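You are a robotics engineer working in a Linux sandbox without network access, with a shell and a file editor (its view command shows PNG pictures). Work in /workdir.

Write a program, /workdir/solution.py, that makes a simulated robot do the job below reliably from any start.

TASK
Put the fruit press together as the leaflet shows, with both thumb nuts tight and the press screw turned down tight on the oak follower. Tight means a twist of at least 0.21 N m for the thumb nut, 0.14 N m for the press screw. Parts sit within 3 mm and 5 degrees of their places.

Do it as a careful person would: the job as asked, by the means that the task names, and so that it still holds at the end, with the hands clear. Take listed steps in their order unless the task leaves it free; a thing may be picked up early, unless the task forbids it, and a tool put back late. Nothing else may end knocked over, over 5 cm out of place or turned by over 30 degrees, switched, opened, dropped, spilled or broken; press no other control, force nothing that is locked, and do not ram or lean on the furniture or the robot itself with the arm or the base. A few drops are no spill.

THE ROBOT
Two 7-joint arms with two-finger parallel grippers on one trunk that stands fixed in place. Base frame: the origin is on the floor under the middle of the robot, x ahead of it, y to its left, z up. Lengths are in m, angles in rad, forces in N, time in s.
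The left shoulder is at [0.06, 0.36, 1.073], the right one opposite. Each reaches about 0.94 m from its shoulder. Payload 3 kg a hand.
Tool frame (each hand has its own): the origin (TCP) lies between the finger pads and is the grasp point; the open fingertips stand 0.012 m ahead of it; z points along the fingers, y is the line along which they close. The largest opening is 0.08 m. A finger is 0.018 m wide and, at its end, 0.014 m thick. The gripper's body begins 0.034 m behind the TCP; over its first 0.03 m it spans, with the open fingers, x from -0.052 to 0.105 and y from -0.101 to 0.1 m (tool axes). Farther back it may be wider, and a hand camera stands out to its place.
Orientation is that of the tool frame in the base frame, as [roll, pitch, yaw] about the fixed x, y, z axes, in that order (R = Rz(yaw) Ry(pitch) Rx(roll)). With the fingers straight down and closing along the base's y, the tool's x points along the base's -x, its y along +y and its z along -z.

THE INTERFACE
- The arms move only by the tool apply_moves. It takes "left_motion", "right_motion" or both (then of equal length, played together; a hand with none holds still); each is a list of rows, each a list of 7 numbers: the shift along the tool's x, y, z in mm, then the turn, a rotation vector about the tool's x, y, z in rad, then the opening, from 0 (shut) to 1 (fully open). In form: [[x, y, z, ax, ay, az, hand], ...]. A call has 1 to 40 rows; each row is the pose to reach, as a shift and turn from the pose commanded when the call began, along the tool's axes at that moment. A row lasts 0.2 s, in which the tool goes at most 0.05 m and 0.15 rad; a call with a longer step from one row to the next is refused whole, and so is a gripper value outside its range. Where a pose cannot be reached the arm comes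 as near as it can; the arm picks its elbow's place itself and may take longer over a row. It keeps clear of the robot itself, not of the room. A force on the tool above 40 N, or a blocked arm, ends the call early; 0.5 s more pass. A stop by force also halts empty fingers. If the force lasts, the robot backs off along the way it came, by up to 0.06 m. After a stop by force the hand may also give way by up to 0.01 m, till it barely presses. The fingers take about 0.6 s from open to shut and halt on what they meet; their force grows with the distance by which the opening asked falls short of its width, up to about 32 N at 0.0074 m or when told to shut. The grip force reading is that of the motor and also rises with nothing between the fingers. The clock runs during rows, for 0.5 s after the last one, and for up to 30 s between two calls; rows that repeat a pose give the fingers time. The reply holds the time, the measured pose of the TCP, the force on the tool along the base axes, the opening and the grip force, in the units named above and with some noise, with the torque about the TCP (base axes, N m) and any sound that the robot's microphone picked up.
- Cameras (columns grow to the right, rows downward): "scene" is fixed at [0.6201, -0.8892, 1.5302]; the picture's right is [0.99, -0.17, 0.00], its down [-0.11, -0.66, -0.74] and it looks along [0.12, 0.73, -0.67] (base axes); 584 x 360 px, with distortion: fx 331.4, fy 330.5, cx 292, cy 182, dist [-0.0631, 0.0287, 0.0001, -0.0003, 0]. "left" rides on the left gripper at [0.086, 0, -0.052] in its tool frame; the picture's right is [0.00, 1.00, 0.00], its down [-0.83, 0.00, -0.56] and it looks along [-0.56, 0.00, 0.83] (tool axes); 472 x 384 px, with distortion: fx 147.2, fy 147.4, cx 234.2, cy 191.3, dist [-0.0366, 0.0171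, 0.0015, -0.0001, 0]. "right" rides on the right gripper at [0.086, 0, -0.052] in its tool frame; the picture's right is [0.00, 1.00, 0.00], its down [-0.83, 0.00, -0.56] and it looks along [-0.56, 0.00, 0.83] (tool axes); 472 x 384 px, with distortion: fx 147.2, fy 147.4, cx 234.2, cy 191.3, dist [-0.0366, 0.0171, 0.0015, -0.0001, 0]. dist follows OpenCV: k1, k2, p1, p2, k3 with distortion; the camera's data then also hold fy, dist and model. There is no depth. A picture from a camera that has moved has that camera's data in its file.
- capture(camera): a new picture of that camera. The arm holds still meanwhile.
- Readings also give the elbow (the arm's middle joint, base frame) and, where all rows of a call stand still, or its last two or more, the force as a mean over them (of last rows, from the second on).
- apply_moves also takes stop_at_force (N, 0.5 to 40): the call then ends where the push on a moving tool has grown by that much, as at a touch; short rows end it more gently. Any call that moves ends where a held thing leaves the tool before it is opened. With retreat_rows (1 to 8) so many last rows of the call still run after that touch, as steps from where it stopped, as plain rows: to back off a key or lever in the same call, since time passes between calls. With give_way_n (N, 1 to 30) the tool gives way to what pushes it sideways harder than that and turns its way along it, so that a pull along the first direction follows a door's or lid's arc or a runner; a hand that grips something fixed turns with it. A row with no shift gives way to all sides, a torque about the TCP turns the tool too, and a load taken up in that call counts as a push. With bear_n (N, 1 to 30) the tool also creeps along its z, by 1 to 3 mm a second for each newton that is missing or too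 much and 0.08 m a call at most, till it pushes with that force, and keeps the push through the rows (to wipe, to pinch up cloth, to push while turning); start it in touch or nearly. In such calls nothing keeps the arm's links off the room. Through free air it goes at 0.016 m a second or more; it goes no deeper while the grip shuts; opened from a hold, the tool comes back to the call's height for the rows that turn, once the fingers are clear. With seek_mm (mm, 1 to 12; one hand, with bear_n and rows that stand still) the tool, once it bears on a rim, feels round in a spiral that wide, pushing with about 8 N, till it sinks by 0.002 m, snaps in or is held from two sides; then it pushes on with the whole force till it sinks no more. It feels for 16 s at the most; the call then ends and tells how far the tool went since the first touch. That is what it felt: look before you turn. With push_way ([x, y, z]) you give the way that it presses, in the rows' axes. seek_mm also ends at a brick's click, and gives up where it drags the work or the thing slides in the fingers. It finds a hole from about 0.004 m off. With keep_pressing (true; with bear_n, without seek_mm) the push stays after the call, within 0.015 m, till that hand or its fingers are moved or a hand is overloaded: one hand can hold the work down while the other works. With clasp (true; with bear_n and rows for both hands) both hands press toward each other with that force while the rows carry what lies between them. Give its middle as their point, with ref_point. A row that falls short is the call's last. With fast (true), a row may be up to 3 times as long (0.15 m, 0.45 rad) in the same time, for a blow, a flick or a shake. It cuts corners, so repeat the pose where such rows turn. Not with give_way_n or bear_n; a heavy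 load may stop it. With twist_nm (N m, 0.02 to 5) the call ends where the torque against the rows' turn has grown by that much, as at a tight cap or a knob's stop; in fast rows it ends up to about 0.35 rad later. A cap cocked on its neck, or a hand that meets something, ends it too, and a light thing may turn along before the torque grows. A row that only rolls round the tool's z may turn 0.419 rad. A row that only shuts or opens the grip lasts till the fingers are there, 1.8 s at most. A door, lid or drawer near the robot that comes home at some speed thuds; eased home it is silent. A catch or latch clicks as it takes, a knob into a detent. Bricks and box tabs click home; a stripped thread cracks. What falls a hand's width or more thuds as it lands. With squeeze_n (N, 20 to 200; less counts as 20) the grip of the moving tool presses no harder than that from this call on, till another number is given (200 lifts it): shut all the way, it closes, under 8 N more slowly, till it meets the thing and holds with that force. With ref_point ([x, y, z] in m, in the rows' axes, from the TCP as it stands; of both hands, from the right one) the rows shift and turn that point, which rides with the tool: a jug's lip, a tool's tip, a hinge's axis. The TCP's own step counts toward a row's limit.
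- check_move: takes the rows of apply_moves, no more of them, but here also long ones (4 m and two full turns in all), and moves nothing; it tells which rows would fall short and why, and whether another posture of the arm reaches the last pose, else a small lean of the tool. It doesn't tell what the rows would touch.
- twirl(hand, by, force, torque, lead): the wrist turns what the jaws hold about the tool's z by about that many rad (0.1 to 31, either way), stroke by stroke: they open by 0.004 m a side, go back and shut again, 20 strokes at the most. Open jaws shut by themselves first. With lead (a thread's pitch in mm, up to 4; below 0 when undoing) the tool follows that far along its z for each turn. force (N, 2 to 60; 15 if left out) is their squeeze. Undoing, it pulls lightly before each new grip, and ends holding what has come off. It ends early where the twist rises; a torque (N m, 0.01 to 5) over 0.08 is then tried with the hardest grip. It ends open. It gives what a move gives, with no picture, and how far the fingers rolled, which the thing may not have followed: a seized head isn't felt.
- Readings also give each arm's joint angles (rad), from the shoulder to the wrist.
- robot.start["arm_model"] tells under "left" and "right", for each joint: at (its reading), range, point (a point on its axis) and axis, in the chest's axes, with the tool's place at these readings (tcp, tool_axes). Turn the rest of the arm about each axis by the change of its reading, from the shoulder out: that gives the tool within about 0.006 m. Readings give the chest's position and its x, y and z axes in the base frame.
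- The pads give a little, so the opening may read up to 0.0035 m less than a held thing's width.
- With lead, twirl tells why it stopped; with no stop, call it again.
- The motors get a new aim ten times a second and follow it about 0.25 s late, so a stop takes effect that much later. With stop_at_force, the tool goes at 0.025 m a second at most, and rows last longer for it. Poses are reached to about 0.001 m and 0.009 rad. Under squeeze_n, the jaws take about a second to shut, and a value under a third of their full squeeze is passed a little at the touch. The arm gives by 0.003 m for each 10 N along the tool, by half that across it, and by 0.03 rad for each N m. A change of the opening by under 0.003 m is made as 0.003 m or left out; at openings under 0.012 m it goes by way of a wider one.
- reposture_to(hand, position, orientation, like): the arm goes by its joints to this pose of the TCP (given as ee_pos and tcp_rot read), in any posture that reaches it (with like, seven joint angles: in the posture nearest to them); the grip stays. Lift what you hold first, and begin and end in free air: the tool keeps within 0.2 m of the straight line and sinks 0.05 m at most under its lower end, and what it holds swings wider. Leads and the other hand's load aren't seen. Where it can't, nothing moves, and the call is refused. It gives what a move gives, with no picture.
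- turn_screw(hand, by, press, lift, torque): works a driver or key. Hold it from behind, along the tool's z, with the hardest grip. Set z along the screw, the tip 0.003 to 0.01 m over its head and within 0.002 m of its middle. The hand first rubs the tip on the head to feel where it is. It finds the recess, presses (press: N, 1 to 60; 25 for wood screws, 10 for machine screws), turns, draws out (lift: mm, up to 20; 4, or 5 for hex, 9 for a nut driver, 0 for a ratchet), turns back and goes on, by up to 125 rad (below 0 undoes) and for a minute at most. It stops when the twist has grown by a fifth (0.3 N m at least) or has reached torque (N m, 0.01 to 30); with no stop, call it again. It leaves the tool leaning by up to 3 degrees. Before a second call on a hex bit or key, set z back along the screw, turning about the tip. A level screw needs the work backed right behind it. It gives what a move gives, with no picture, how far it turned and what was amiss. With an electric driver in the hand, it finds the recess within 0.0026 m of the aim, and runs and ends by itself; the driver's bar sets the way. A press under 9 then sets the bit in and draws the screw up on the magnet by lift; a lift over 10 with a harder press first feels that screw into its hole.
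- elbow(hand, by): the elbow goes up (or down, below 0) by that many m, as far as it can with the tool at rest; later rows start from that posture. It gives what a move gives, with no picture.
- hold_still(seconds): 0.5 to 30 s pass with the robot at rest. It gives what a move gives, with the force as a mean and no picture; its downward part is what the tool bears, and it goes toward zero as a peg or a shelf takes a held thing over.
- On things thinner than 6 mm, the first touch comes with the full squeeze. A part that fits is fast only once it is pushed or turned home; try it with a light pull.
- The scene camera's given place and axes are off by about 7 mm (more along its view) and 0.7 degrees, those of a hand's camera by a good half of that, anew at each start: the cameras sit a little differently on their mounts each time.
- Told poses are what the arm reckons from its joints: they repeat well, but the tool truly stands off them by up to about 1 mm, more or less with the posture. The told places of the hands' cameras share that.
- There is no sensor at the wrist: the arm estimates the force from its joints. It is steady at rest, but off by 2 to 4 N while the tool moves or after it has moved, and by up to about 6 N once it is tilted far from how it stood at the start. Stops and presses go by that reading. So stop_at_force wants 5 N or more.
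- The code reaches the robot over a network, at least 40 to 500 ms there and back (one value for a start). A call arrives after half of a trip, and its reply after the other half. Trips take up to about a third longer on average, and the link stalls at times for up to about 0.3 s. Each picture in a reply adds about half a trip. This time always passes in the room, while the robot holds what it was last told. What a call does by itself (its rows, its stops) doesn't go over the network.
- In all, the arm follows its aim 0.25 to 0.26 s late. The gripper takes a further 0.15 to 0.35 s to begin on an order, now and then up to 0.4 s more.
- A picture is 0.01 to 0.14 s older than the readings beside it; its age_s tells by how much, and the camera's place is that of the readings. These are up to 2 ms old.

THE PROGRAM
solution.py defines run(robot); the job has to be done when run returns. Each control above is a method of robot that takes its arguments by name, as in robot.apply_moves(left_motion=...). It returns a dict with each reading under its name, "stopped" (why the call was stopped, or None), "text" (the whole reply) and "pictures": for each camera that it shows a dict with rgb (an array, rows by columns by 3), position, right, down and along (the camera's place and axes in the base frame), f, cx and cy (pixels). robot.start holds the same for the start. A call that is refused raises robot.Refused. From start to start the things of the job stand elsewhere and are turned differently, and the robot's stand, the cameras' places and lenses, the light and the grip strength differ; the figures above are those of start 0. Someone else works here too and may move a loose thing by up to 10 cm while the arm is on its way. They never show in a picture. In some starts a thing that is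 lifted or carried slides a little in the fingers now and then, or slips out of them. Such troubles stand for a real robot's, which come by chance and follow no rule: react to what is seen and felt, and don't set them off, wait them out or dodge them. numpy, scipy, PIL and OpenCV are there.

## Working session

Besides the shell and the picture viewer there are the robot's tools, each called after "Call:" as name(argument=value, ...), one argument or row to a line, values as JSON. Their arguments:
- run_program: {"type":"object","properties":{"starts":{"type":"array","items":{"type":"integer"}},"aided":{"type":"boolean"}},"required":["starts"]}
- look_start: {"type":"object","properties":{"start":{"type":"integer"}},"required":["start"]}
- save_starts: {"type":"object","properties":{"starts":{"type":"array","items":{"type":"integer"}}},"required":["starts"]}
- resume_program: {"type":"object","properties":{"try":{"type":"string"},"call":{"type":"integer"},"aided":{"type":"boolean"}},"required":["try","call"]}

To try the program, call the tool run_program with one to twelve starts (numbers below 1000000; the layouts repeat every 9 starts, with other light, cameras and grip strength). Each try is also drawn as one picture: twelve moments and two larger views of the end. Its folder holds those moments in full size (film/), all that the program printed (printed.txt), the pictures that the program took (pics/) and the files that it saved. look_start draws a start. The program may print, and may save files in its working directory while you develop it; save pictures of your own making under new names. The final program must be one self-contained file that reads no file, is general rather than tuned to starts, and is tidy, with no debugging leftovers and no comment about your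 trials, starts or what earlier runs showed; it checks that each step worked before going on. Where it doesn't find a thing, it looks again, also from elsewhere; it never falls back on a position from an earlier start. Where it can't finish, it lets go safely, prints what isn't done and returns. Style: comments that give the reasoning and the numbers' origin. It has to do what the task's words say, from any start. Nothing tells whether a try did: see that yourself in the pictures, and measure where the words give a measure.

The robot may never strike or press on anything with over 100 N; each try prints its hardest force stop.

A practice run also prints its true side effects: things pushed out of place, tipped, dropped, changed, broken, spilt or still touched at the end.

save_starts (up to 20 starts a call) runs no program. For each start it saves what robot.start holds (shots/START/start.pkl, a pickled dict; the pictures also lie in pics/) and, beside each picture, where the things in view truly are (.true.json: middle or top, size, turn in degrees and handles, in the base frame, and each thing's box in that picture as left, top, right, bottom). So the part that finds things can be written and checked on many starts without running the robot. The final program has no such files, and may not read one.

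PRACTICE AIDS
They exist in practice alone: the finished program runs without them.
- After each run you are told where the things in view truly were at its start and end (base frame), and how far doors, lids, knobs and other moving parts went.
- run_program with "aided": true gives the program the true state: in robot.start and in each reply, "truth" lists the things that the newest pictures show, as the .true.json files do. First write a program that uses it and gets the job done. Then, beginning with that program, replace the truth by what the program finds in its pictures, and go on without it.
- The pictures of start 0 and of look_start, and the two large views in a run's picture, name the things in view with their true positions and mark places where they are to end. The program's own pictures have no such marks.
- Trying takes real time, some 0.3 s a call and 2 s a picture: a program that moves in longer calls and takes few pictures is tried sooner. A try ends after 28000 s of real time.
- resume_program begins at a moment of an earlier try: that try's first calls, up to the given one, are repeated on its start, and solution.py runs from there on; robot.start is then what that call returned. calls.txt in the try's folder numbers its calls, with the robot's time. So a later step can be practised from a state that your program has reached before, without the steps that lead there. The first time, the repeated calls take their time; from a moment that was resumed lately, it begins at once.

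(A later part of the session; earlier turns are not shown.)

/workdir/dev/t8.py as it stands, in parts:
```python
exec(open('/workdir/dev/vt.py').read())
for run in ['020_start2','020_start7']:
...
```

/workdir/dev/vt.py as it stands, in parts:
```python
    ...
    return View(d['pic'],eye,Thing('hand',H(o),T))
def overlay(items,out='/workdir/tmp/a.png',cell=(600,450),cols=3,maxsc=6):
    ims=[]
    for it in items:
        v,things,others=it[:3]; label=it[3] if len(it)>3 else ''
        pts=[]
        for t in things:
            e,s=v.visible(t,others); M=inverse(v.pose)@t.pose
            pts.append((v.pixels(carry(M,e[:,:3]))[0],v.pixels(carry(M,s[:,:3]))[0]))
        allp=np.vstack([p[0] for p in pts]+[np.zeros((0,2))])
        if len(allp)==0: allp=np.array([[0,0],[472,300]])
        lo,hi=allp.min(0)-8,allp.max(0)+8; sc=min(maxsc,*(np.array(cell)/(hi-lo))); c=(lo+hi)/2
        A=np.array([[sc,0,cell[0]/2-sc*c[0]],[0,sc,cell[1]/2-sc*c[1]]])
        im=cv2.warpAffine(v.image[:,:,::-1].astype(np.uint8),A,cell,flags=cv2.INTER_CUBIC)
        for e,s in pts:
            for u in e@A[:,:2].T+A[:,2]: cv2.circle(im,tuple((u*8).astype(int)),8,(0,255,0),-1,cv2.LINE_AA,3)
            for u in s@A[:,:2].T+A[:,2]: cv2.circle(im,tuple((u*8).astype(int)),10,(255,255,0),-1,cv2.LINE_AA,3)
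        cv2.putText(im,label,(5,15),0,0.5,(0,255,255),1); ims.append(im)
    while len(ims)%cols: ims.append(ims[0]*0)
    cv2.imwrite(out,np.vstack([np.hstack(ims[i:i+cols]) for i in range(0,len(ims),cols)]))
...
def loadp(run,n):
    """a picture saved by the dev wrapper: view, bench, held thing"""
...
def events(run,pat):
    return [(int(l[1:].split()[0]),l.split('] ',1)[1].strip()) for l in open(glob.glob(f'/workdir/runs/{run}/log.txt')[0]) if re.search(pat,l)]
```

Call:
run_program(
  starts=[9,10,11,12,13,14,15,16,17],
)

```text
start 9: the program ran to its end; ended at 767 s after 392 calls; force stops 0; side effects: press stave4 on the floor; press nut0 was dropped, not set down; press sleeve0 was dropped, not set down; press follower was dropped, not set down; press drain was dropped, not set down; press sleeve1 was dropped, not set down; picture: runs/022_start9/film.png
truly, at the start (base frame, m): press base middle [0.753, -0.043, 0.843], turned -81.0 degrees; pierced drain disc middle [0.91, 0.425, 0.748], turned -96.0 degrees; basket stave middle [0.627, 0.289, 0.8], turned -99.0 degrees; basket stave middle [0.616, 0.228, 0.8], turned -99.0 degrees; basket stave middle [0.678, 0.281, 0.8], turned -99.0 degrees; basket stave middle [0.668, 0.22, 0.8], turned -99.0 degrees; basket stave middle [0.729, 0.272, 0.8], turned -99.0 degrees; basket stave middle [0.719, 0.211, 0.8], turned -99.0 degrees; basket stave middle [0.631, -0.271, 0.8], turned -84.0 degrees; basket stave middle [0.638, -0.333, 0.8], turned -84.0 degrees; basket stave middle [0.683, -0.266, 0.8], turned -84.0 degrees; basket stave middle [0.689, -0.327, 0.8], turned -84.0 degrees; basket stave middle [0.734, -0.26, 0.8], turned -84.0 degrees; black hoop middle [0.88, 0.216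, 0.75], turned -91.0 degrees; oak follower middle [0.87, -0.297, 0.799], turned -83.0 degrees; red crossbar middle [0.838, -0.424, 0.753], turned 0.0 degrees
truly, at the end (base frame, m): press base middle [0.653, -0.031, 0.843], turned -75.0 degrees; pierced drain disc middle [0.801, 0.259, 0.765], turned -93.0 degrees; basket stave middle [0.73, -0.048, 0.822], turned -108.0 degrees; basket stave middle [0.645, -0.037, 0.796], turned -26.0 degrees; basket stave middle [0.611, -0.062, 0.822], turned -59.0 degrees; basket stave middle [0.618, -0.114, 0.821], turned -29.0 degrees; basket stave middle [0.068, -0.389, 0.006], turned 77.0 degrees; basket stave middle [0.638, -0.087, 0.822], turned -26.0 degrees; basket stave middle [0.703, -0.015, 0.79], turned 94.0 degrees; basket stave middle [0.638, -0.333, 0.8], turned -84.0 degrees; basket stave middle [0.668, -0.118, 0.822], turned 5.0 degrees; basket stave middle [0.689, -0.327, 0.8], turned -84.0 degrees; basket stave middle [0.734, -0.26, 0.8], turned -84.0 degrees; black hoop middle [0.88, 0.216, 0.75], turned -91.0 degrees; oak follower middle [0.84, -0.221, 0.799], turned -88.0 degrees; red crossbar middle [0.667, -0.025, 0.959], turned 105.0 degrees
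calls 392 sim 767.3 real 1013

start 10: the program ran to its end; ended at 742 s after 321 calls; force stops 0; side effects: press sleeve0 on the floor; press nut0 was dropped, not set down; press spindle was dropped, not set down; press nut1 was dropped, not set down; press sleeve0 was dropped, not set down; picture: runs/022_start10/film.png
truly, at the start (base frame, m): press base middle [0.758, 0.123, 0.843], turned -84.0 degrees; pierced drain disc middle [0.754, 0.598, 0.748], turned -82.0 degrees; basket stave middle [0.567, 0.366, 0.8], turned -59.0 degrees; basket stave middle [0.599, 0.313, 0.8], turned -59.0 degrees; basket stave middle [0.612, 0.393, 0.8], turned -59.0 degrees; basket stave middle [0.644, 0.34, 0.8], turned -59.0 degrees; basket stave middle [0.656, 0.42, 0.8], turned -59.0 degrees; basket stave middle [0.688, 0.367, 0.8], turned -59.0 degrees; basket stave middle [0.696, -0.116, 0.8], turned -74.0 degrees; basket stave middle [0.713, -0.176, 0.8], turned -74.0 degrees; basket stave middle [0.746, -0.102, 0.8], turned -74.0 degrees; basket stave middle [0.763, -0.162, 0.8], turned -74.0 degrees; basket stave middle [0.796, -0.088, 0.8], turned -74.0 degrees; black hoop middle [0.832, 0.403, 0.75], turned -82.0 degrees; oak follower middle [0.912, -0.121, 0.799], turned -79.0 degrees; red crossbar middle [0.882, -0.241, 0.753], turned 5.0 degrees
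truly, at the end (base frame, m): press base middle [0.649, 0.109, 0.843], turned -84.0 degrees; basket stave middle [0.728, 0.117, 0.823], turned -85.0 degrees; basket stave middle [0.625, 0.057, 0.822], turned -35.0 degrees; basket stave middle [0.685, 0.173, 0.823], turned -19.0 degrees; basket stave middle [0.602, 0.086, 0.822], turned -68.0 degrees; basket stave middle [0.715, 0.151, 0.823], turned -52.0 degrees; basket stave middle [0.722, 0.081, 0.823], turned -117.0 degrees; basket stave middle [0.697, 0.054, 0.823], turned -150.0 degrees; basket stave middle [0.599, 0.123, 0.823], turned -101.0 degrees; basket stave middle [0.648, 0.174, 0.822], turned 14.0 degrees; basket stave middle [0.616, 0.156, 0.822], turned -134.0 degrees; basket stave middle [0.66, 0.044, 0.823], turned 177.0 degrees; black hoop middle [0.661, 0.111, 0.868], turned -136.0 degrees; oak follower middle [0.664, 0.11, 0.847], turned -28.0 degrees; red crossbar middle [0.882, -0.241, 0.753], turned 5.0 degrees; spacer sleeve middle [0.588, 0.502, 0.788], turned -68.0 degrees
calls 321 sim 742.3 real 1039

start 11: the program ran to its end; ended at 757 s after 324 calls; force stops 0; side effects: press sleeve0 on the floor; press sleeve0 was dropped, not set down; press sleeve1 was dropped, not set down; press spindle was dropped, not set down; press nut1 was dropped, not set down; press bar was dropped, not set down; picture: runs/022_start11/film.png
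truly, at the start (base frame, m): press base middle [0.804, 0.026, 0.843], turned -98.0 degrees; pierced drain disc middle [0.839, 0.467, 0.748], turned -77.0 degrees; basket stave middle [0.615, 0.343, 0.8], turned -107.0 degrees; basket stave middle [0.598, 0.283, 0.8], turned -107.0 degrees; basket stave middle [0.665, 0.328, 0.8], turned -107.0 degrees; basket stave middle [0.648, 0.269, 0.8], turned -107.0 degrees; basket stave middle [0.715, 0.313, 0.8], turned -107.0 degrees; basket stave middle [0.697, 0.254, 0.8], turned -107.0 degrees; basket stave middle [0.657, -0.208, 0.8], turned -85.0 degrees; basket stave middle [0.662, -0.27, 0.8], turned -85.0 degrees; basket stave middle [0.709, -0.204, 0.8], turned -85.0 degrees; basket stave middle [0.714, -0.266, 0.8], turned -85.0 degrees; basket stave middle [0.761, -0.2, 0.8], turned -85.0 degrees; black hoop middle [0.857, 0.306, 0.75], turned -86.0 degrees; oak follower middle [0.91, -0.221, 0.799], turned -94.0 degrees; red crossbar middle [0.878, -0.343, 0.753], turned 9.0 degrees
truly, at the end (base frame, m): press base middle [0.664, 0.011, 0.843], turned -107.0 degrees; pierced drain disc middle [0.904, 0.476, 0.748], turned -77.0 degrees; basket stave middle [0.72, -0.043, 0.823], turned -139.0 degrees; basket stave middle [0.622, -0.029, 0.822], turned -58.0 degrees; basket stave middle [0.721, 0.056, 0.822], turned -41.0 degrees; basket stave middle [0.65, -0.053, 0.822], turned -25.0 degrees; basket stave middle [0.612, 0.007, 0.822], turned -90.0 degrees; basket stave middle [0.688, 0.072, 0.822], turned -9.0 degrees; basket stave middle [0.741, -0.012, 0.823], turned -107.0 degrees; basket stave middle [0.622, 0.043, 0.822], turned -123.0 degrees; basket stave middle [0.687, -0.059, 0.823], turned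 -172.0 degrees; basket stave middle [0.651, 0.067, 0.822], turned -156.0 degrees; basket stave middle [0.74, 0.024, 0.823], turned -74.0 degrees; black hoop middle [0.676, 0.008, 0.868], turned -105.0 degrees; oak follower middle [0.68, -0.008, 0.844], turned 4.0 degrees; red crossbar middle [0.757, -0.188, 0.779], turned -125.0 degrees
calls 324 sim 756.5 real 1052

start 12: the program ran to its end; ended at 737 s after 283 calls; force stops 0; side effects: press sleeve0 on the floor; press sleeve1 was dropped, not set down; press bar was dropped, not set down; press sleeve0 was dropped, not set down; press nut0 was dropped, not set down; press nut1 was dropped, not set down; picture: runs/022_start12/film.png
truly, at the start (base frame, m): press base middle [0.814, -0.13, 0.843], turned -95.0 degrees; pierced drain disc middle [0.942, 0.291, 0.748], turned -99.0 degrees; basket stave middle [0.664, 0.158, 0.8], turned -97.0 degrees; basket stave middle [0.657, 0.096, 0.8], turned -97.0 degrees; basket stave middle [0.715, 0.152, 0.8], turned -97.0 degrees; basket stave middle [0.708, 0.09, 0.8], turned -97.0 degrees; basket stave middle [0.767, 0.146, 0.8], turned -97.0 degrees; basket stave middle [0.76, 0.084, 0.8], turned -97.0 degrees; basket stave middle [0.62, -0.374, 0.8], turned -100.0 degrees; basket stave middle [0.609, -0.435, 0.8], turned -100.0 degrees; basket stave middle [0.671, -0.383, 0.8], turned -100.0 degrees; basket stave middle [0.66, -0.444, 0.8], turned -100.0 degrees; basket stave middle [0.722, -0.393, 0.8], turned -100.0 degrees; black hoop middle [0.897, 0.11, 0.75], turned -97.0 degrees; oak follower middle [0.867, -0.418, 0.799], turned -96.0 degrees; red crossbar middle [0.698, -0.532, 0.753], turned -7.0 degrees
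truly, at the end (base frame, m): press base middle [0.653, -0.107, 0.843], turned -94.0 degrees; pierced drain disc middle [0.92, 0.323, 0.748], turned -99.0 degrees; basket stave middle [0.603, -0.123, 0.822], turned -77.0 degrees; basket stave middle [0.656, 0.096, 0.8], turned -97.0 degrees; basket stave middle [0.621, -0.155, 0.822], turned -45.0 degrees; basket stave middle [0.653, -0.173, 0.822], turned -11.0 degrees; basket stave middle [0.698, -0.05, 0.822], turned -28.0 degrees; basket stave middle [0.662, -0.042, 0.822], turned 4.0 degrees; basket stave middle [0.72, -0.147, 0.822], turned -126.0 degrees; basket stave middle [0.725, -0.076, 0.822], turned -61.0 degrees; basket stave middle [0.691, -0.17, 0.822], turned -159.0 degrees; basket stave middle [0.627, -0.056, 0.822], turned -143.0 degrees; basket stave middle [0.722, -0.393, 0.8], turned -100.0 degrees; black hoop middle [0.884, 0.17, 0.75], turned -97.0 degrees; oak follower middle [0.667, -0.108, 0.847], turned -54.0 degrees; red crossbar middle [0.685, -0.31, 0.771], turned 31.0 degrees
calls 283 sim 737.0 real 970

start 13: the program ran to its end; ended at 701 s after 357 calls; force stops 0; side effects: press stave5 on the floor; press stave6 on the floor; press stave7 on the floor; press follower was dropped, not set down; press sleeve1 was dropped, not set down; press sleeve0 was dropped, not set down; picture: runs/022_start13/film.png
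truly, at the start (base frame, m): press base middle [0.765, 0.011, 0.843], turned -79.0 degrees; pierced drain disc middle [0.849, 0.514, 0.748], turned -107.0 degrees; basket stave middle [0.611, 0.319, 0.8], turned -82.0 degrees; basket stave middle [0.62, 0.258, 0.8], turned -82.0 degrees; basket stave middle [0.662, 0.327, 0.8], turned -82.0 degrees; basket stave middle [0.671, 0.265, 0.8], turned -82.0 degrees; basket stave middle [0.714, 0.334, 0.8], turned -82.0 degrees; basket stave middle [0.723, 0.273, 0.8], turned -82.0 degrees; basket stave middle [0.652, -0.209, 0.8], turned -83.0 degrees; basket stave middle [0.659, -0.27, 0.8], turned -83.0 degrees; basket stave middle [0.704, -0.202, 0.8], turned -83.0 degrees; basket stave middle [0.711, -0.264, 0.8], turned -83.0 degrees; basket stave middle [0.755, -0.196, 0.8], turned -83.0 degrees; black hoop middle [0.873, 0.304, 0.75], turned -95.0 degrees; oak follower middle [0.86, -0.212, 0.799], turned -83.0 degrees; red crossbar middle [0.772, -0.336, 0.753], turned 8.0 degrees
truly, at the end (base frame, m): press base middle [0.666, 0.004, 0.843], turned -76.0 degrees; pierced drain disc middle [0.681, 0.006, 0.778], turned -138.0 degrees; basket stave middle [0.623, -0.026, 0.822], turned -60.0 degrees; basket stave middle [0.65, -0.051, 0.822], turned -26.0 degrees; basket stave middle [0.744, 0.022, 0.822], turned -77.0 degrees; basket stave middle [0.693, 0.072, 0.822], turned -11.0 degrees; basket stave middle [0.743, -0.015, 0.822], turned -109.0 degrees; basket stave middle [0.365, 0.098, 0.006], turned 180.0 degrees; basket stave middle [0.291, 0.76, 0.006], turned -14.0 degrees; basket stave middle [0.424, 0.017, 0.006], turned 35.0 degrees; basket stave middle [0.704, -0.203, 0.8], turned -83.0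 degrees; basket stave middle [0.794, -0.199, 0.765], turned -39.0 degrees; basket stave middle [0.888, -0.027, 0.746], turned 90.0 degrees; black hoop middle [0.874, 0.305, 0.75], turned -94.0 degrees; oak follower middle [1.016, -0.379, 0.777], turned 35.0 degrees; red crossbar middle [0.769, -0.333, 0.753], turned 8.0 degrees
calls 357 sim 701.2 real 912

start 14: the program ran to its end; ended at 812 s after 327 calls; force stops 0; side effects: press spindle was dropped, not set down; press sleeve0 was dropped, not set down; press sleeve1 was dropped, not set down; press nut1 was dropped, not set down; press nut0 was dropped, not set down; picture: runs/022_start14/film.png
truly, at the start (base frame, m): press base middle [0.779, -0.075, 0.843], turned -103.0 degrees; pierced drain disc middle [0.908, 0.369, 0.748], turned -105.0 degrees; basket stave middle [0.633, 0.207, 0.8], turned -83.0 degrees; basket stave middle [0.64, 0.146, 0.8], turned -83.0 degrees; basket stave middle [0.684, 0.213, 0.8], turned -83.0 degrees; basket stave middle [0.692, 0.152, 0.8], turned -83.0 degrees; basket stave middle [0.736, 0.219, 0.8], turned -83.0 degrees; basket stave middle [0.743, 0.158, 0.8], turned -83.0 degrees; basket stave middle [0.635, -0.312, 0.8], turned -96.0 degrees; basket stave middle [0.628, -0.374, 0.8], turned -96.0 degrees; basket stave middle [0.686, -0.318, 0.8], turned -96.0 degrees; basket stave middle [0.679, -0.38, 0.8], turned -96.0 degrees; basket stave middle [0.738, -0.324, 0.8], turned -96.0 degrees; black hoop middle [0.883, 0.201, 0.75], turned -88.0 degrees; oak follower middle [0.913, -0.334, 0.799], turned -92.0 degrees; red crossbar middle [0.798, -0.454, 0.753], turned -3.0 degrees
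truly, at the end (base frame, m): press base middle [0.669, -0.066, 0.843], turned -106.0 degrees; basket stave middle [0.655, -0.13, 0.822], turned -25.0 degrees; basket stave middle [0.746, -0.051, 0.822], turned -75.0 degrees; basket stave middle [0.627, -0.105, 0.822], turned -57.0 degrees; basket stave middle [0.655, -0.009, 0.822], turned 24.0 degrees; basket stave middle [0.617, -0.07, 0.822], turned -89.0 degrees; basket stave middle [0.693, -0.004, 0.823], turned -8.0 degrees; basket stave middle [0.726, -0.12, 0.822], turned -139.0 degrees; basket stave middle [0.692, -0.135, 0.822], turned -172.0 degrees; basket stave middle [0.687, -0.317, 0.8], turned -96.0 degrees; basket stave middle [0.627, -0.034, 0.822], turned -123.0 degrees; basket stave middle [0.727, -0.02, 0.823], turned -41.0 degrees; black hoop middle [0.683, -0.069, 0.868], turned -62.0 degrees; oak follower middle [0.681, -0.076, 0.847], turned -43.0 degrees; red crossbar middle [0.821, -0.101, 0.753], turned 73.0 degrees; spacer sleeve middle [0.7, -0.106, 0.809], turned -77.0 degrees
calls 327 sim 811.7 real 1090

start 15: the program ran to its end; ended at 730 s after 340 calls; force stops 0; side effects: press spindle was dropped, not set down; press drain was dropped, not set down; press sleeve0 was dropped, not set down; press bar was dropped, not set down; press nut1 was dropped, not set down; picture: runs/022_start15/film.png
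truly, at the start (base frame, m): press base middle [0.773, -0.078, 0.843], turned -95.0 degrees; pierced drain disc middle [0.908, 0.356, 0.748], turned -85.0 degrees; basket stave middle [0.664, 0.262, 0.8], turned -102.0 degrees; basket stave middle [0.651, 0.202, 0.8], turned -102.0 degrees; basket stave middle [0.715, 0.251, 0.8], turned -102.0 degrees; basket stave middle [0.702, 0.191, 0.8], turned -102.0 degrees; basket stave middle [0.766, 0.24, 0.8], turned -102.0 degrees; basket stave middle [0.753, 0.18, 0.8], turned -102.0 degrees; basket stave middle [0.661, -0.289, 0.8], turned -90.0 degrees; basket stave middle [0.66, -0.351, 0.8], turned -90.0 degrees; basket stave middle [0.713, -0.289, 0.8], turned -90.0 degrees; basket stave middle [0.712, -0.351, 0.8], turned -90.0 degrees; basket stave middle [0.765, -0.289, 0.8], turned -90.0 degrees; black hoop middle [0.904, 0.18, 0.75], turned -92.0 degrees; oak follower middle [0.869, -0.316, 0.799], turned -88.0 degrees; red crossbar middle [0.856, -0.448, 0.753], turned -1.0 degrees
truly, at the end (base frame, m): press base middle [0.673, -0.066, 0.843], turned -93.0 degrees; pierced drain disc middle [0.687, -0.067, 0.778], turned -27.0 degrees; basket stave middle [0.623, -0.081, 0.822], turned -77.0 degrees; basket stave middle [0.646, 0.203, 0.801], turned -102.0 degrees; basket stave middle [0.641, -0.114, 0.822], turned -44.0 degrees; basket stave middle [0.681, 0.196, 0.807], turned -102.0 degrees; basket stave middle [0.719, -0.008, 0.822], turned -28.0 degrees; basket stave middle [0.674, -0.131, 0.822], turned -12.0 degrees; basket stave middle [0.692, -0.058, 0.794], turned -127.0 degrees; basket stave middle [0.601, -0.238, 0.754], turned -38.0 degrees; basket stave middle [0.682, -0.001, 0.822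], turned -175.0 degrees; basket stave middle [0.71, -0.367, 0.8], turned -96.0 degrees; basket stave middle [0.741, -0.105, 0.822], turned -126.0 degrees; black hoop middle [0.874, -0.178, 0.758], turned -4.0 degrees; oak follower middle [0.866, -0.313, 0.799], turned -89.0 degrees; red crossbar middle [0.719, -0.146, 0.806], turned -65.0 degrees
calls 340 sim 730.1 real 917

start 16: the program ran to its end; ended at 799 s after 325 calls; force stops 0; side effects: press stave7 on the floor; press stave8 on the floor; press sleeve0 on the floor; press sleeve1 was dropped, not set down; press spindle was dropped, not set down; press hoop was dropped, not set down; picture: runs/022_start16/film.png
truly, at the start (base frame, m): press base middle [0.74, -0.011, 0.843], turned -92.0 degrees; pierced drain disc middle [0.892, 0.417, 0.748], turned -84.0 degrees; basket stave middle [0.632, 0.252, 0.8], turned -76.0 degrees; basket stave middle [0.647, 0.191, 0.8], turned -76.0 degrees; basket stave middle [0.683, 0.264, 0.8], turned -76.0 degrees; basket stave middle [0.697, 0.204, 0.8], turned -76.0 degrees; basket stave middle [0.733, 0.276, 0.8], turned -76.0 degrees; basket stave middle [0.748, 0.216, 0.8], turned -76.0 degrees; basket stave middle [0.621, -0.216, 0.8], turned -91.0 degrees; basket stave middle [0.62, -0.278, 0.8], turned -91.0 degrees; basket stave middle [0.673, -0.217, 0.8], turned -91.0 degrees; basket stave middle [0.672, -0.279, 0.8], turned -91.0 degrees; basket stave middle [0.725, -0.218, 0.8], turned -91.0 degrees; black hoop middle [0.922, 0.246, 0.75], turned -82.0 degrees; oak follower middle [0.828, -0.247, 0.799], turned -84.0 degrees; red crossbar middle [0.783, -0.412, 0.753], turned 3.0 degrees
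truly, at the end (base frame, m): press base middle [0.66, -0.017, 0.843], turned -94.0 degrees; pierced drain disc middle [0.674, -0.017, 0.778], turned 1.0 degrees; basket stave middle [0.628, -0.065, 0.822], turned -45.0 degrees; basket stave middle [0.66, -0.083, 0.822], turned -12.0 degrees; basket stave middle [0.61, -0.032, 0.822], turned -78.0 degrees; basket stave middle [0.697, 0.203, 0.8], turned -76.0 degrees; basket stave middle [0.727, -0.058, 0.822], turned -127.0 degrees; basket stave middle [0.706, 0.04, 0.822], turned -29.0 degrees; basket stave middle [0.627, -0.202, 0.782], turned -68.0 degrees; basket stave middle [0.457, 0.139, 0.006], turned -38.0 degrees; basket stave middle [0.641, -0.142, 0.006], turned 42.0 degrees; basket stave middle [0.744, -0.022, 0.803], turned 87.0 degrees; basket stave middle [0.674, -0.209, 0.782], turned -70.0 degrees; black hoop middle [0.921, 0.245, 0.75], turned -80.0 degrees; oak follower middle [0.842, -0.175, 0.799], turned -82.0 degrees; red crossbar middle [0.672, -0.019, 0.946], turned 87.0 degrees
calls 325 sim 798.6 real 960

start 17: the program ran to its end; ended at 651 s after 317 calls; force stops 0; side effects: press nut0 was dropped, not set down; press nut1 was dropped, not set down; press sleeve0 was dropped, not set down; press sleeve1 was dropped, not set down; press bar was dropped, not set down; picture: runs/022_start17/film.png
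truly, at the start (base frame, m): press base middle [0.807, 0.117, 0.843], turned -78.0 degrees; pierced drain disc middle [0.854, 0.593, 0.748], turned -104.0 degrees; basket stave middle [0.587, 0.35, 0.8], turned -75.0 degrees; basket stave middle [0.603, 0.29, 0.8], turned -75.0 degrees; basket stave middle [0.638, 0.363, 0.8], turned -75.0 degrees; basket stave middle [0.653, 0.303, 0.8], turned -75.0 degrees; basket stave middle [0.688, 0.376, 0.8], turned -75.0 degrees; basket stave middle [0.704, 0.316, 0.8], turned -75.0 degrees; basket stave middle [0.711, -0.115, 0.8], turned -102.0 degrees; basket stave middle [0.698, -0.176, 0.8], turned -102.0 degrees; basket stave middle [0.762, -0.126, 0.8], turned -102.0 degrees; basket stave middle [0.749, -0.186, 0.8], turned -102.0 degrees; basket stave middle [0.813, -0.136, 0.8], turned -102.0 degrees; black hoop middle [0.848, 0.403, 0.75], turned -84.0 degrees; oak follower middle [0.92, -0.12, 0.799], turned -83.0 degrees; red crossbar middle [0.819, -0.28, 0.753], turned 9.0 degrees
truly, at the end (base frame, m): press base middle [0.666, 0.103, 0.843], turned -75.0 degrees; basket stave middle [0.691, 0.171, 0.822], turned -9.0 degrees; basket stave middle [0.624, 0.072, 0.822], turned -59.0 degrees; basket stave middle [0.743, 0.086, 0.822], turned -108.0 degrees; basket stave middle [0.722, 0.055, 0.822], turned -140.0 degrees; basket stave middle [0.744, 0.123, 0.822], turned -75.0 degrees; basket stave middle [0.725, 0.155, 0.822], turned -42.0 degrees; basket stave middle [0.688, 0.041, 0.822], turned -174.0 degrees; basket stave middle [0.626, 0.144, 0.822], turned -124.0 degrees; basket stave middle [0.655, 0.167, 0.822], turned -157.0 degrees; basket stave middle [0.614, 0.108, 0.822], turned -92.0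 degrees; basket stave middle [0.652, 0.047, 0.822], turned 154.0 degrees; black hoop middle [0.843, 0.399, 0.75], turned -82.0 degrees; oak follower middle [0.68, 0.106, 0.847], turned -24.0 degrees; red crossbar middle [0.779, -0.17, 0.779], turned 33.0 degrees; spacer sleeve middle [0.639, 0.321, 0.802], turned -118.0 degrees
calls 317 sim 650.8 real 930
```

```bash
cd /workdir && cat > dev/slips.py <<'E'
import sys,glob,re,numpy as np
for f in sorted(sum((glob.glob(f'/workdir/runs/{a}*/log.txt') for a in sys.argv[1:]),[])):
    L=open(f).read().split('\n'); n=0; out=[]
    for i,l in enumerate(L):
        if '] take ' in l: n+=1; p0=np.array(re.findall(r'-?\d+\.\d*',l.split('[')[2])[:3],float); name=l.split('take ')[1].split(' [')[0]
        if 'slipped' in l and ('!!!!!' in l or 'skip' in l):
            a=[x for x in L[i-4:i] if 'apply' in x][-1]; p=np.array(eval(re.findall(r'\[[^\]]*\]',a)[1]))
            out.append(f"{l.split()[0][1:]} {name} up {1e3*(p-p0)[2]:.0f} aside {1e3*np.hypot(*(p-p0)[:2]):.0f} {re.findall(r'row .{2}',a)} {'thud' if 'thud' in a else ''}")
    print(f.split('/')[3],n,'lifts',*out,sep=' | ')
E
python3 dev/slips.py 020 022; grep -h "skip\|!!!!" runs/022_*/log.txt | grep -v slipped | cut -d']' -f2 | sort | uniq -c; grep "touch\|felt hoop" runs/022_*/log.txt | cut -c10-110
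```

```text
020_start0 | 14 | lifts
020_start1 | 24 | lifts
020_start2 | 20 | lifts
020_start3 | 14 | lifts
020_start4 | 0 | lifts
020_start5 | 22 | lifts | 74 stave left up 94 aside 1 ['row 4 ']  | 115 stave left up 94 aside 1 ['row 4 ']  | 177 stave right up 103 aside 1 ['row 4 ']  | 218 stave right up 223 aside 136 ['row 15'] thud
020_start6 | 15 | lifts | 261 follower right up 171 aside 2 ['row 7 '] 
020_start7 | 24 | lifts
020_start8 | 14 | lifts
022_start10 | 19 | lifts
022_start11 | 20 | lifts
022_start12 | 19 | lifts | 94 stave left up 95 aside 1 ['row 4 ']  | 158 stave right up 119 aside 1 ['row 5 '] 
022_start13 | 20 | lifts
022_start14 | 20 | lifts | 154 stave right up 95 aside 0 ['row 4 '] 
022_start15 | 20 | lifts
022_start16 | 20 | lifts | 112 stave left up 96 aside 0 ['row 4 '] 
022_start17 | 20 | lifts | 212 hoop left up 118 aside 1 ['row 5 '] 
022_start9 | 20 | lifts
      1  skip the drain disc had to be brought nearer first
      1  skip the drain disc is no longer where it was
      1  skip the fingers met something on their way to the hoop
      1  skip the follower is no longer where it was
      1  skip the hoop is no longer where it was
      1  skip the press screw is no longer where it was
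      4  skip the stave does not go in
      1  skip the stave is no longer where it was
start10/log.txt:[222 503] felt hoop True [ 0.3  0.5 12.7] [ 3. -1. -6.]
start10/log.txt:[225 513] touch [0.7196 0.1498 0.8783] 0.8
start10/log.txt:[227 522] touch [0.6007 0.1383 0.8783] 0.1
start10/log.txt:[229 530] touch [0.6701 0.0411 0.8783] 0.1
start11/log.txt:[206 469] felt hoop True [-0.1  0.3 13.5] [ 3. -5.  8.]
start11/log.txt:[209 479] touch [0.698  0.0727 0.8787] -0.3
start11/log.txt:[212 493] touch [ 0.6111 -0.0094  0.8787] -1.6
start11/log.txt:[214 502] touch [ 0.7256 -0.0435  0.8787] -1.5
start14/log.txt:[211 512] felt hoop True [ 0.4 -0.5 11.2] [4. 3. 4.]
start14/log.txt:[215 529] touch [ 0.6502 -0.0091  0.8783] 0.6
start14/log.txt:[217 539] touch [ 0.6474 -0.1286  0.8783] 0.0
start14/log.txt:[219 548] touch [ 0.7523 -0.0714  0.8783] -0.5
```

```bash
cd /workdir && cat > dev/t9.py <<'E'
exec(open('/workdir/dev/vt.py').read())
name=sys.argv[1]; ims=[]
for s in range(9,18):
    run=f'022_start{s}'; ev=events(run,'DROPPED|VIEWED')
    for (n,l),(m,_) in zip(ev[::2],ev[1::2]):
        if name in l:
            ns=[k for k,_ in events(run,'look') if n<k<=m]
            v,b,h=loadp(run,ns[int(sys.argv[2])]); im=v.image[0:230,110:360,::-1].astype(np.uint8).copy(); im=cv2.resize(im,None,fx=1.25,fy=1.25,interpolation=cv2.INTER_CUBIC)
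            cv2.putText(im,f'{s} {n} {l.split(name)[1][:5]}',(5,15),0,0.5,(0,255,255),1); ims.append(im)
while len(ims)%6: ims.append(ims[0]*0)
cv2.imwrite('tmp/a.png',np.vstack([np.hstack(ims[i:i+6]) for i in range(0,len(ims),6)]))
E
python3 dev/t9.py sleeve 1; for s in 9 13 15 16; do grep -B40 "does not go in" runs/022_start$s/log.txt | grep "felt\|inhand" | tail -5 | cut -c1-100; echo; done
```

```text
[208 409] felt stave True [-0.5  0.4 48.3] [5. 2. 4.]
[211 412] felt stave True [ 0.9 -0.9 48.3] [-3. -1.  4.]
[214 415] felt stave True [ 1.3 -0.4 48.4] [ 4.  2. -5.]
[217 418] felt stave True [ 0.   0.5 48.5] [-4.  1.  2.]
[220 421] felt stave True [-0.9 -0.3 48.2] [-4. -1. -5.]

[171 359] felt stave True [ 0.3  0.4 30.4] [ 3.  3. -2.]
[174 362] felt stave True [-0.3  0.8 30.6] [-4.  1. -3.]
[177 365] felt stave True [ 0.2  0.3 30.4] [ 3. -7. -2.]
[180 368] felt stave True [-1.2  0.7 30.5] [5. 3. 7.]
[183 371] felt stave True [-0.3 -1.3 30.7] [-6.  3. -2.]
```

View /workdir/tmp/a.png

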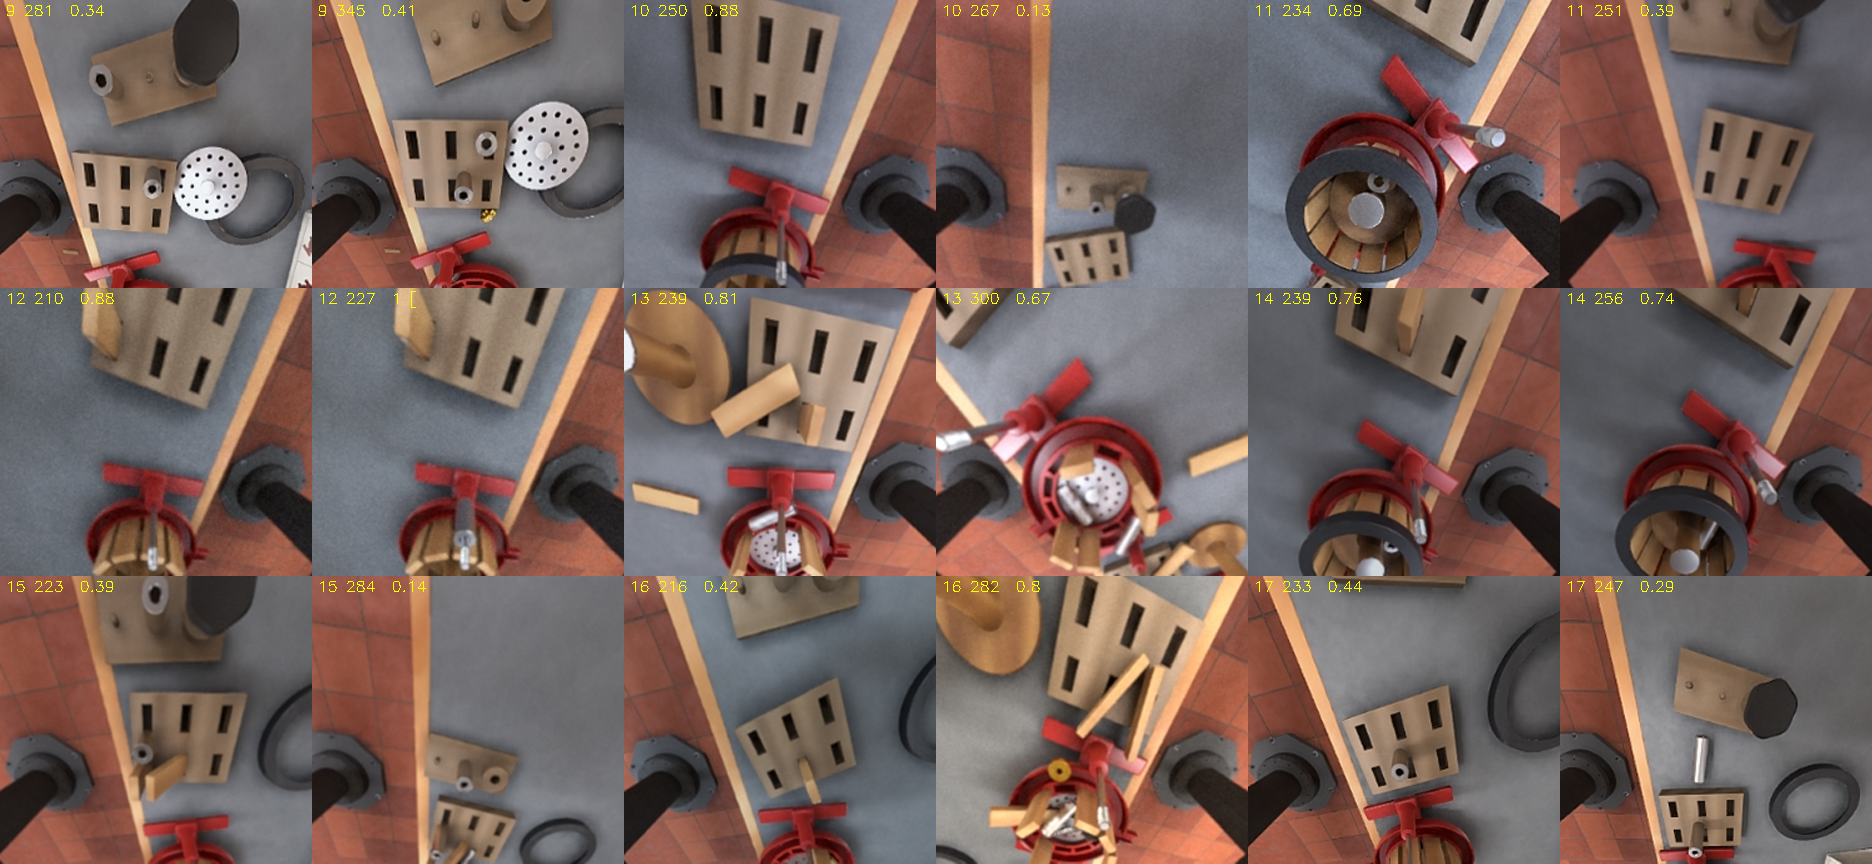

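```bash
cd /workdir && python3 dev/t9.py stave 1 && cp tmp/a.png tmp/b.png && python3 dev/t9.py nut 0
```

```text
(no output)
```

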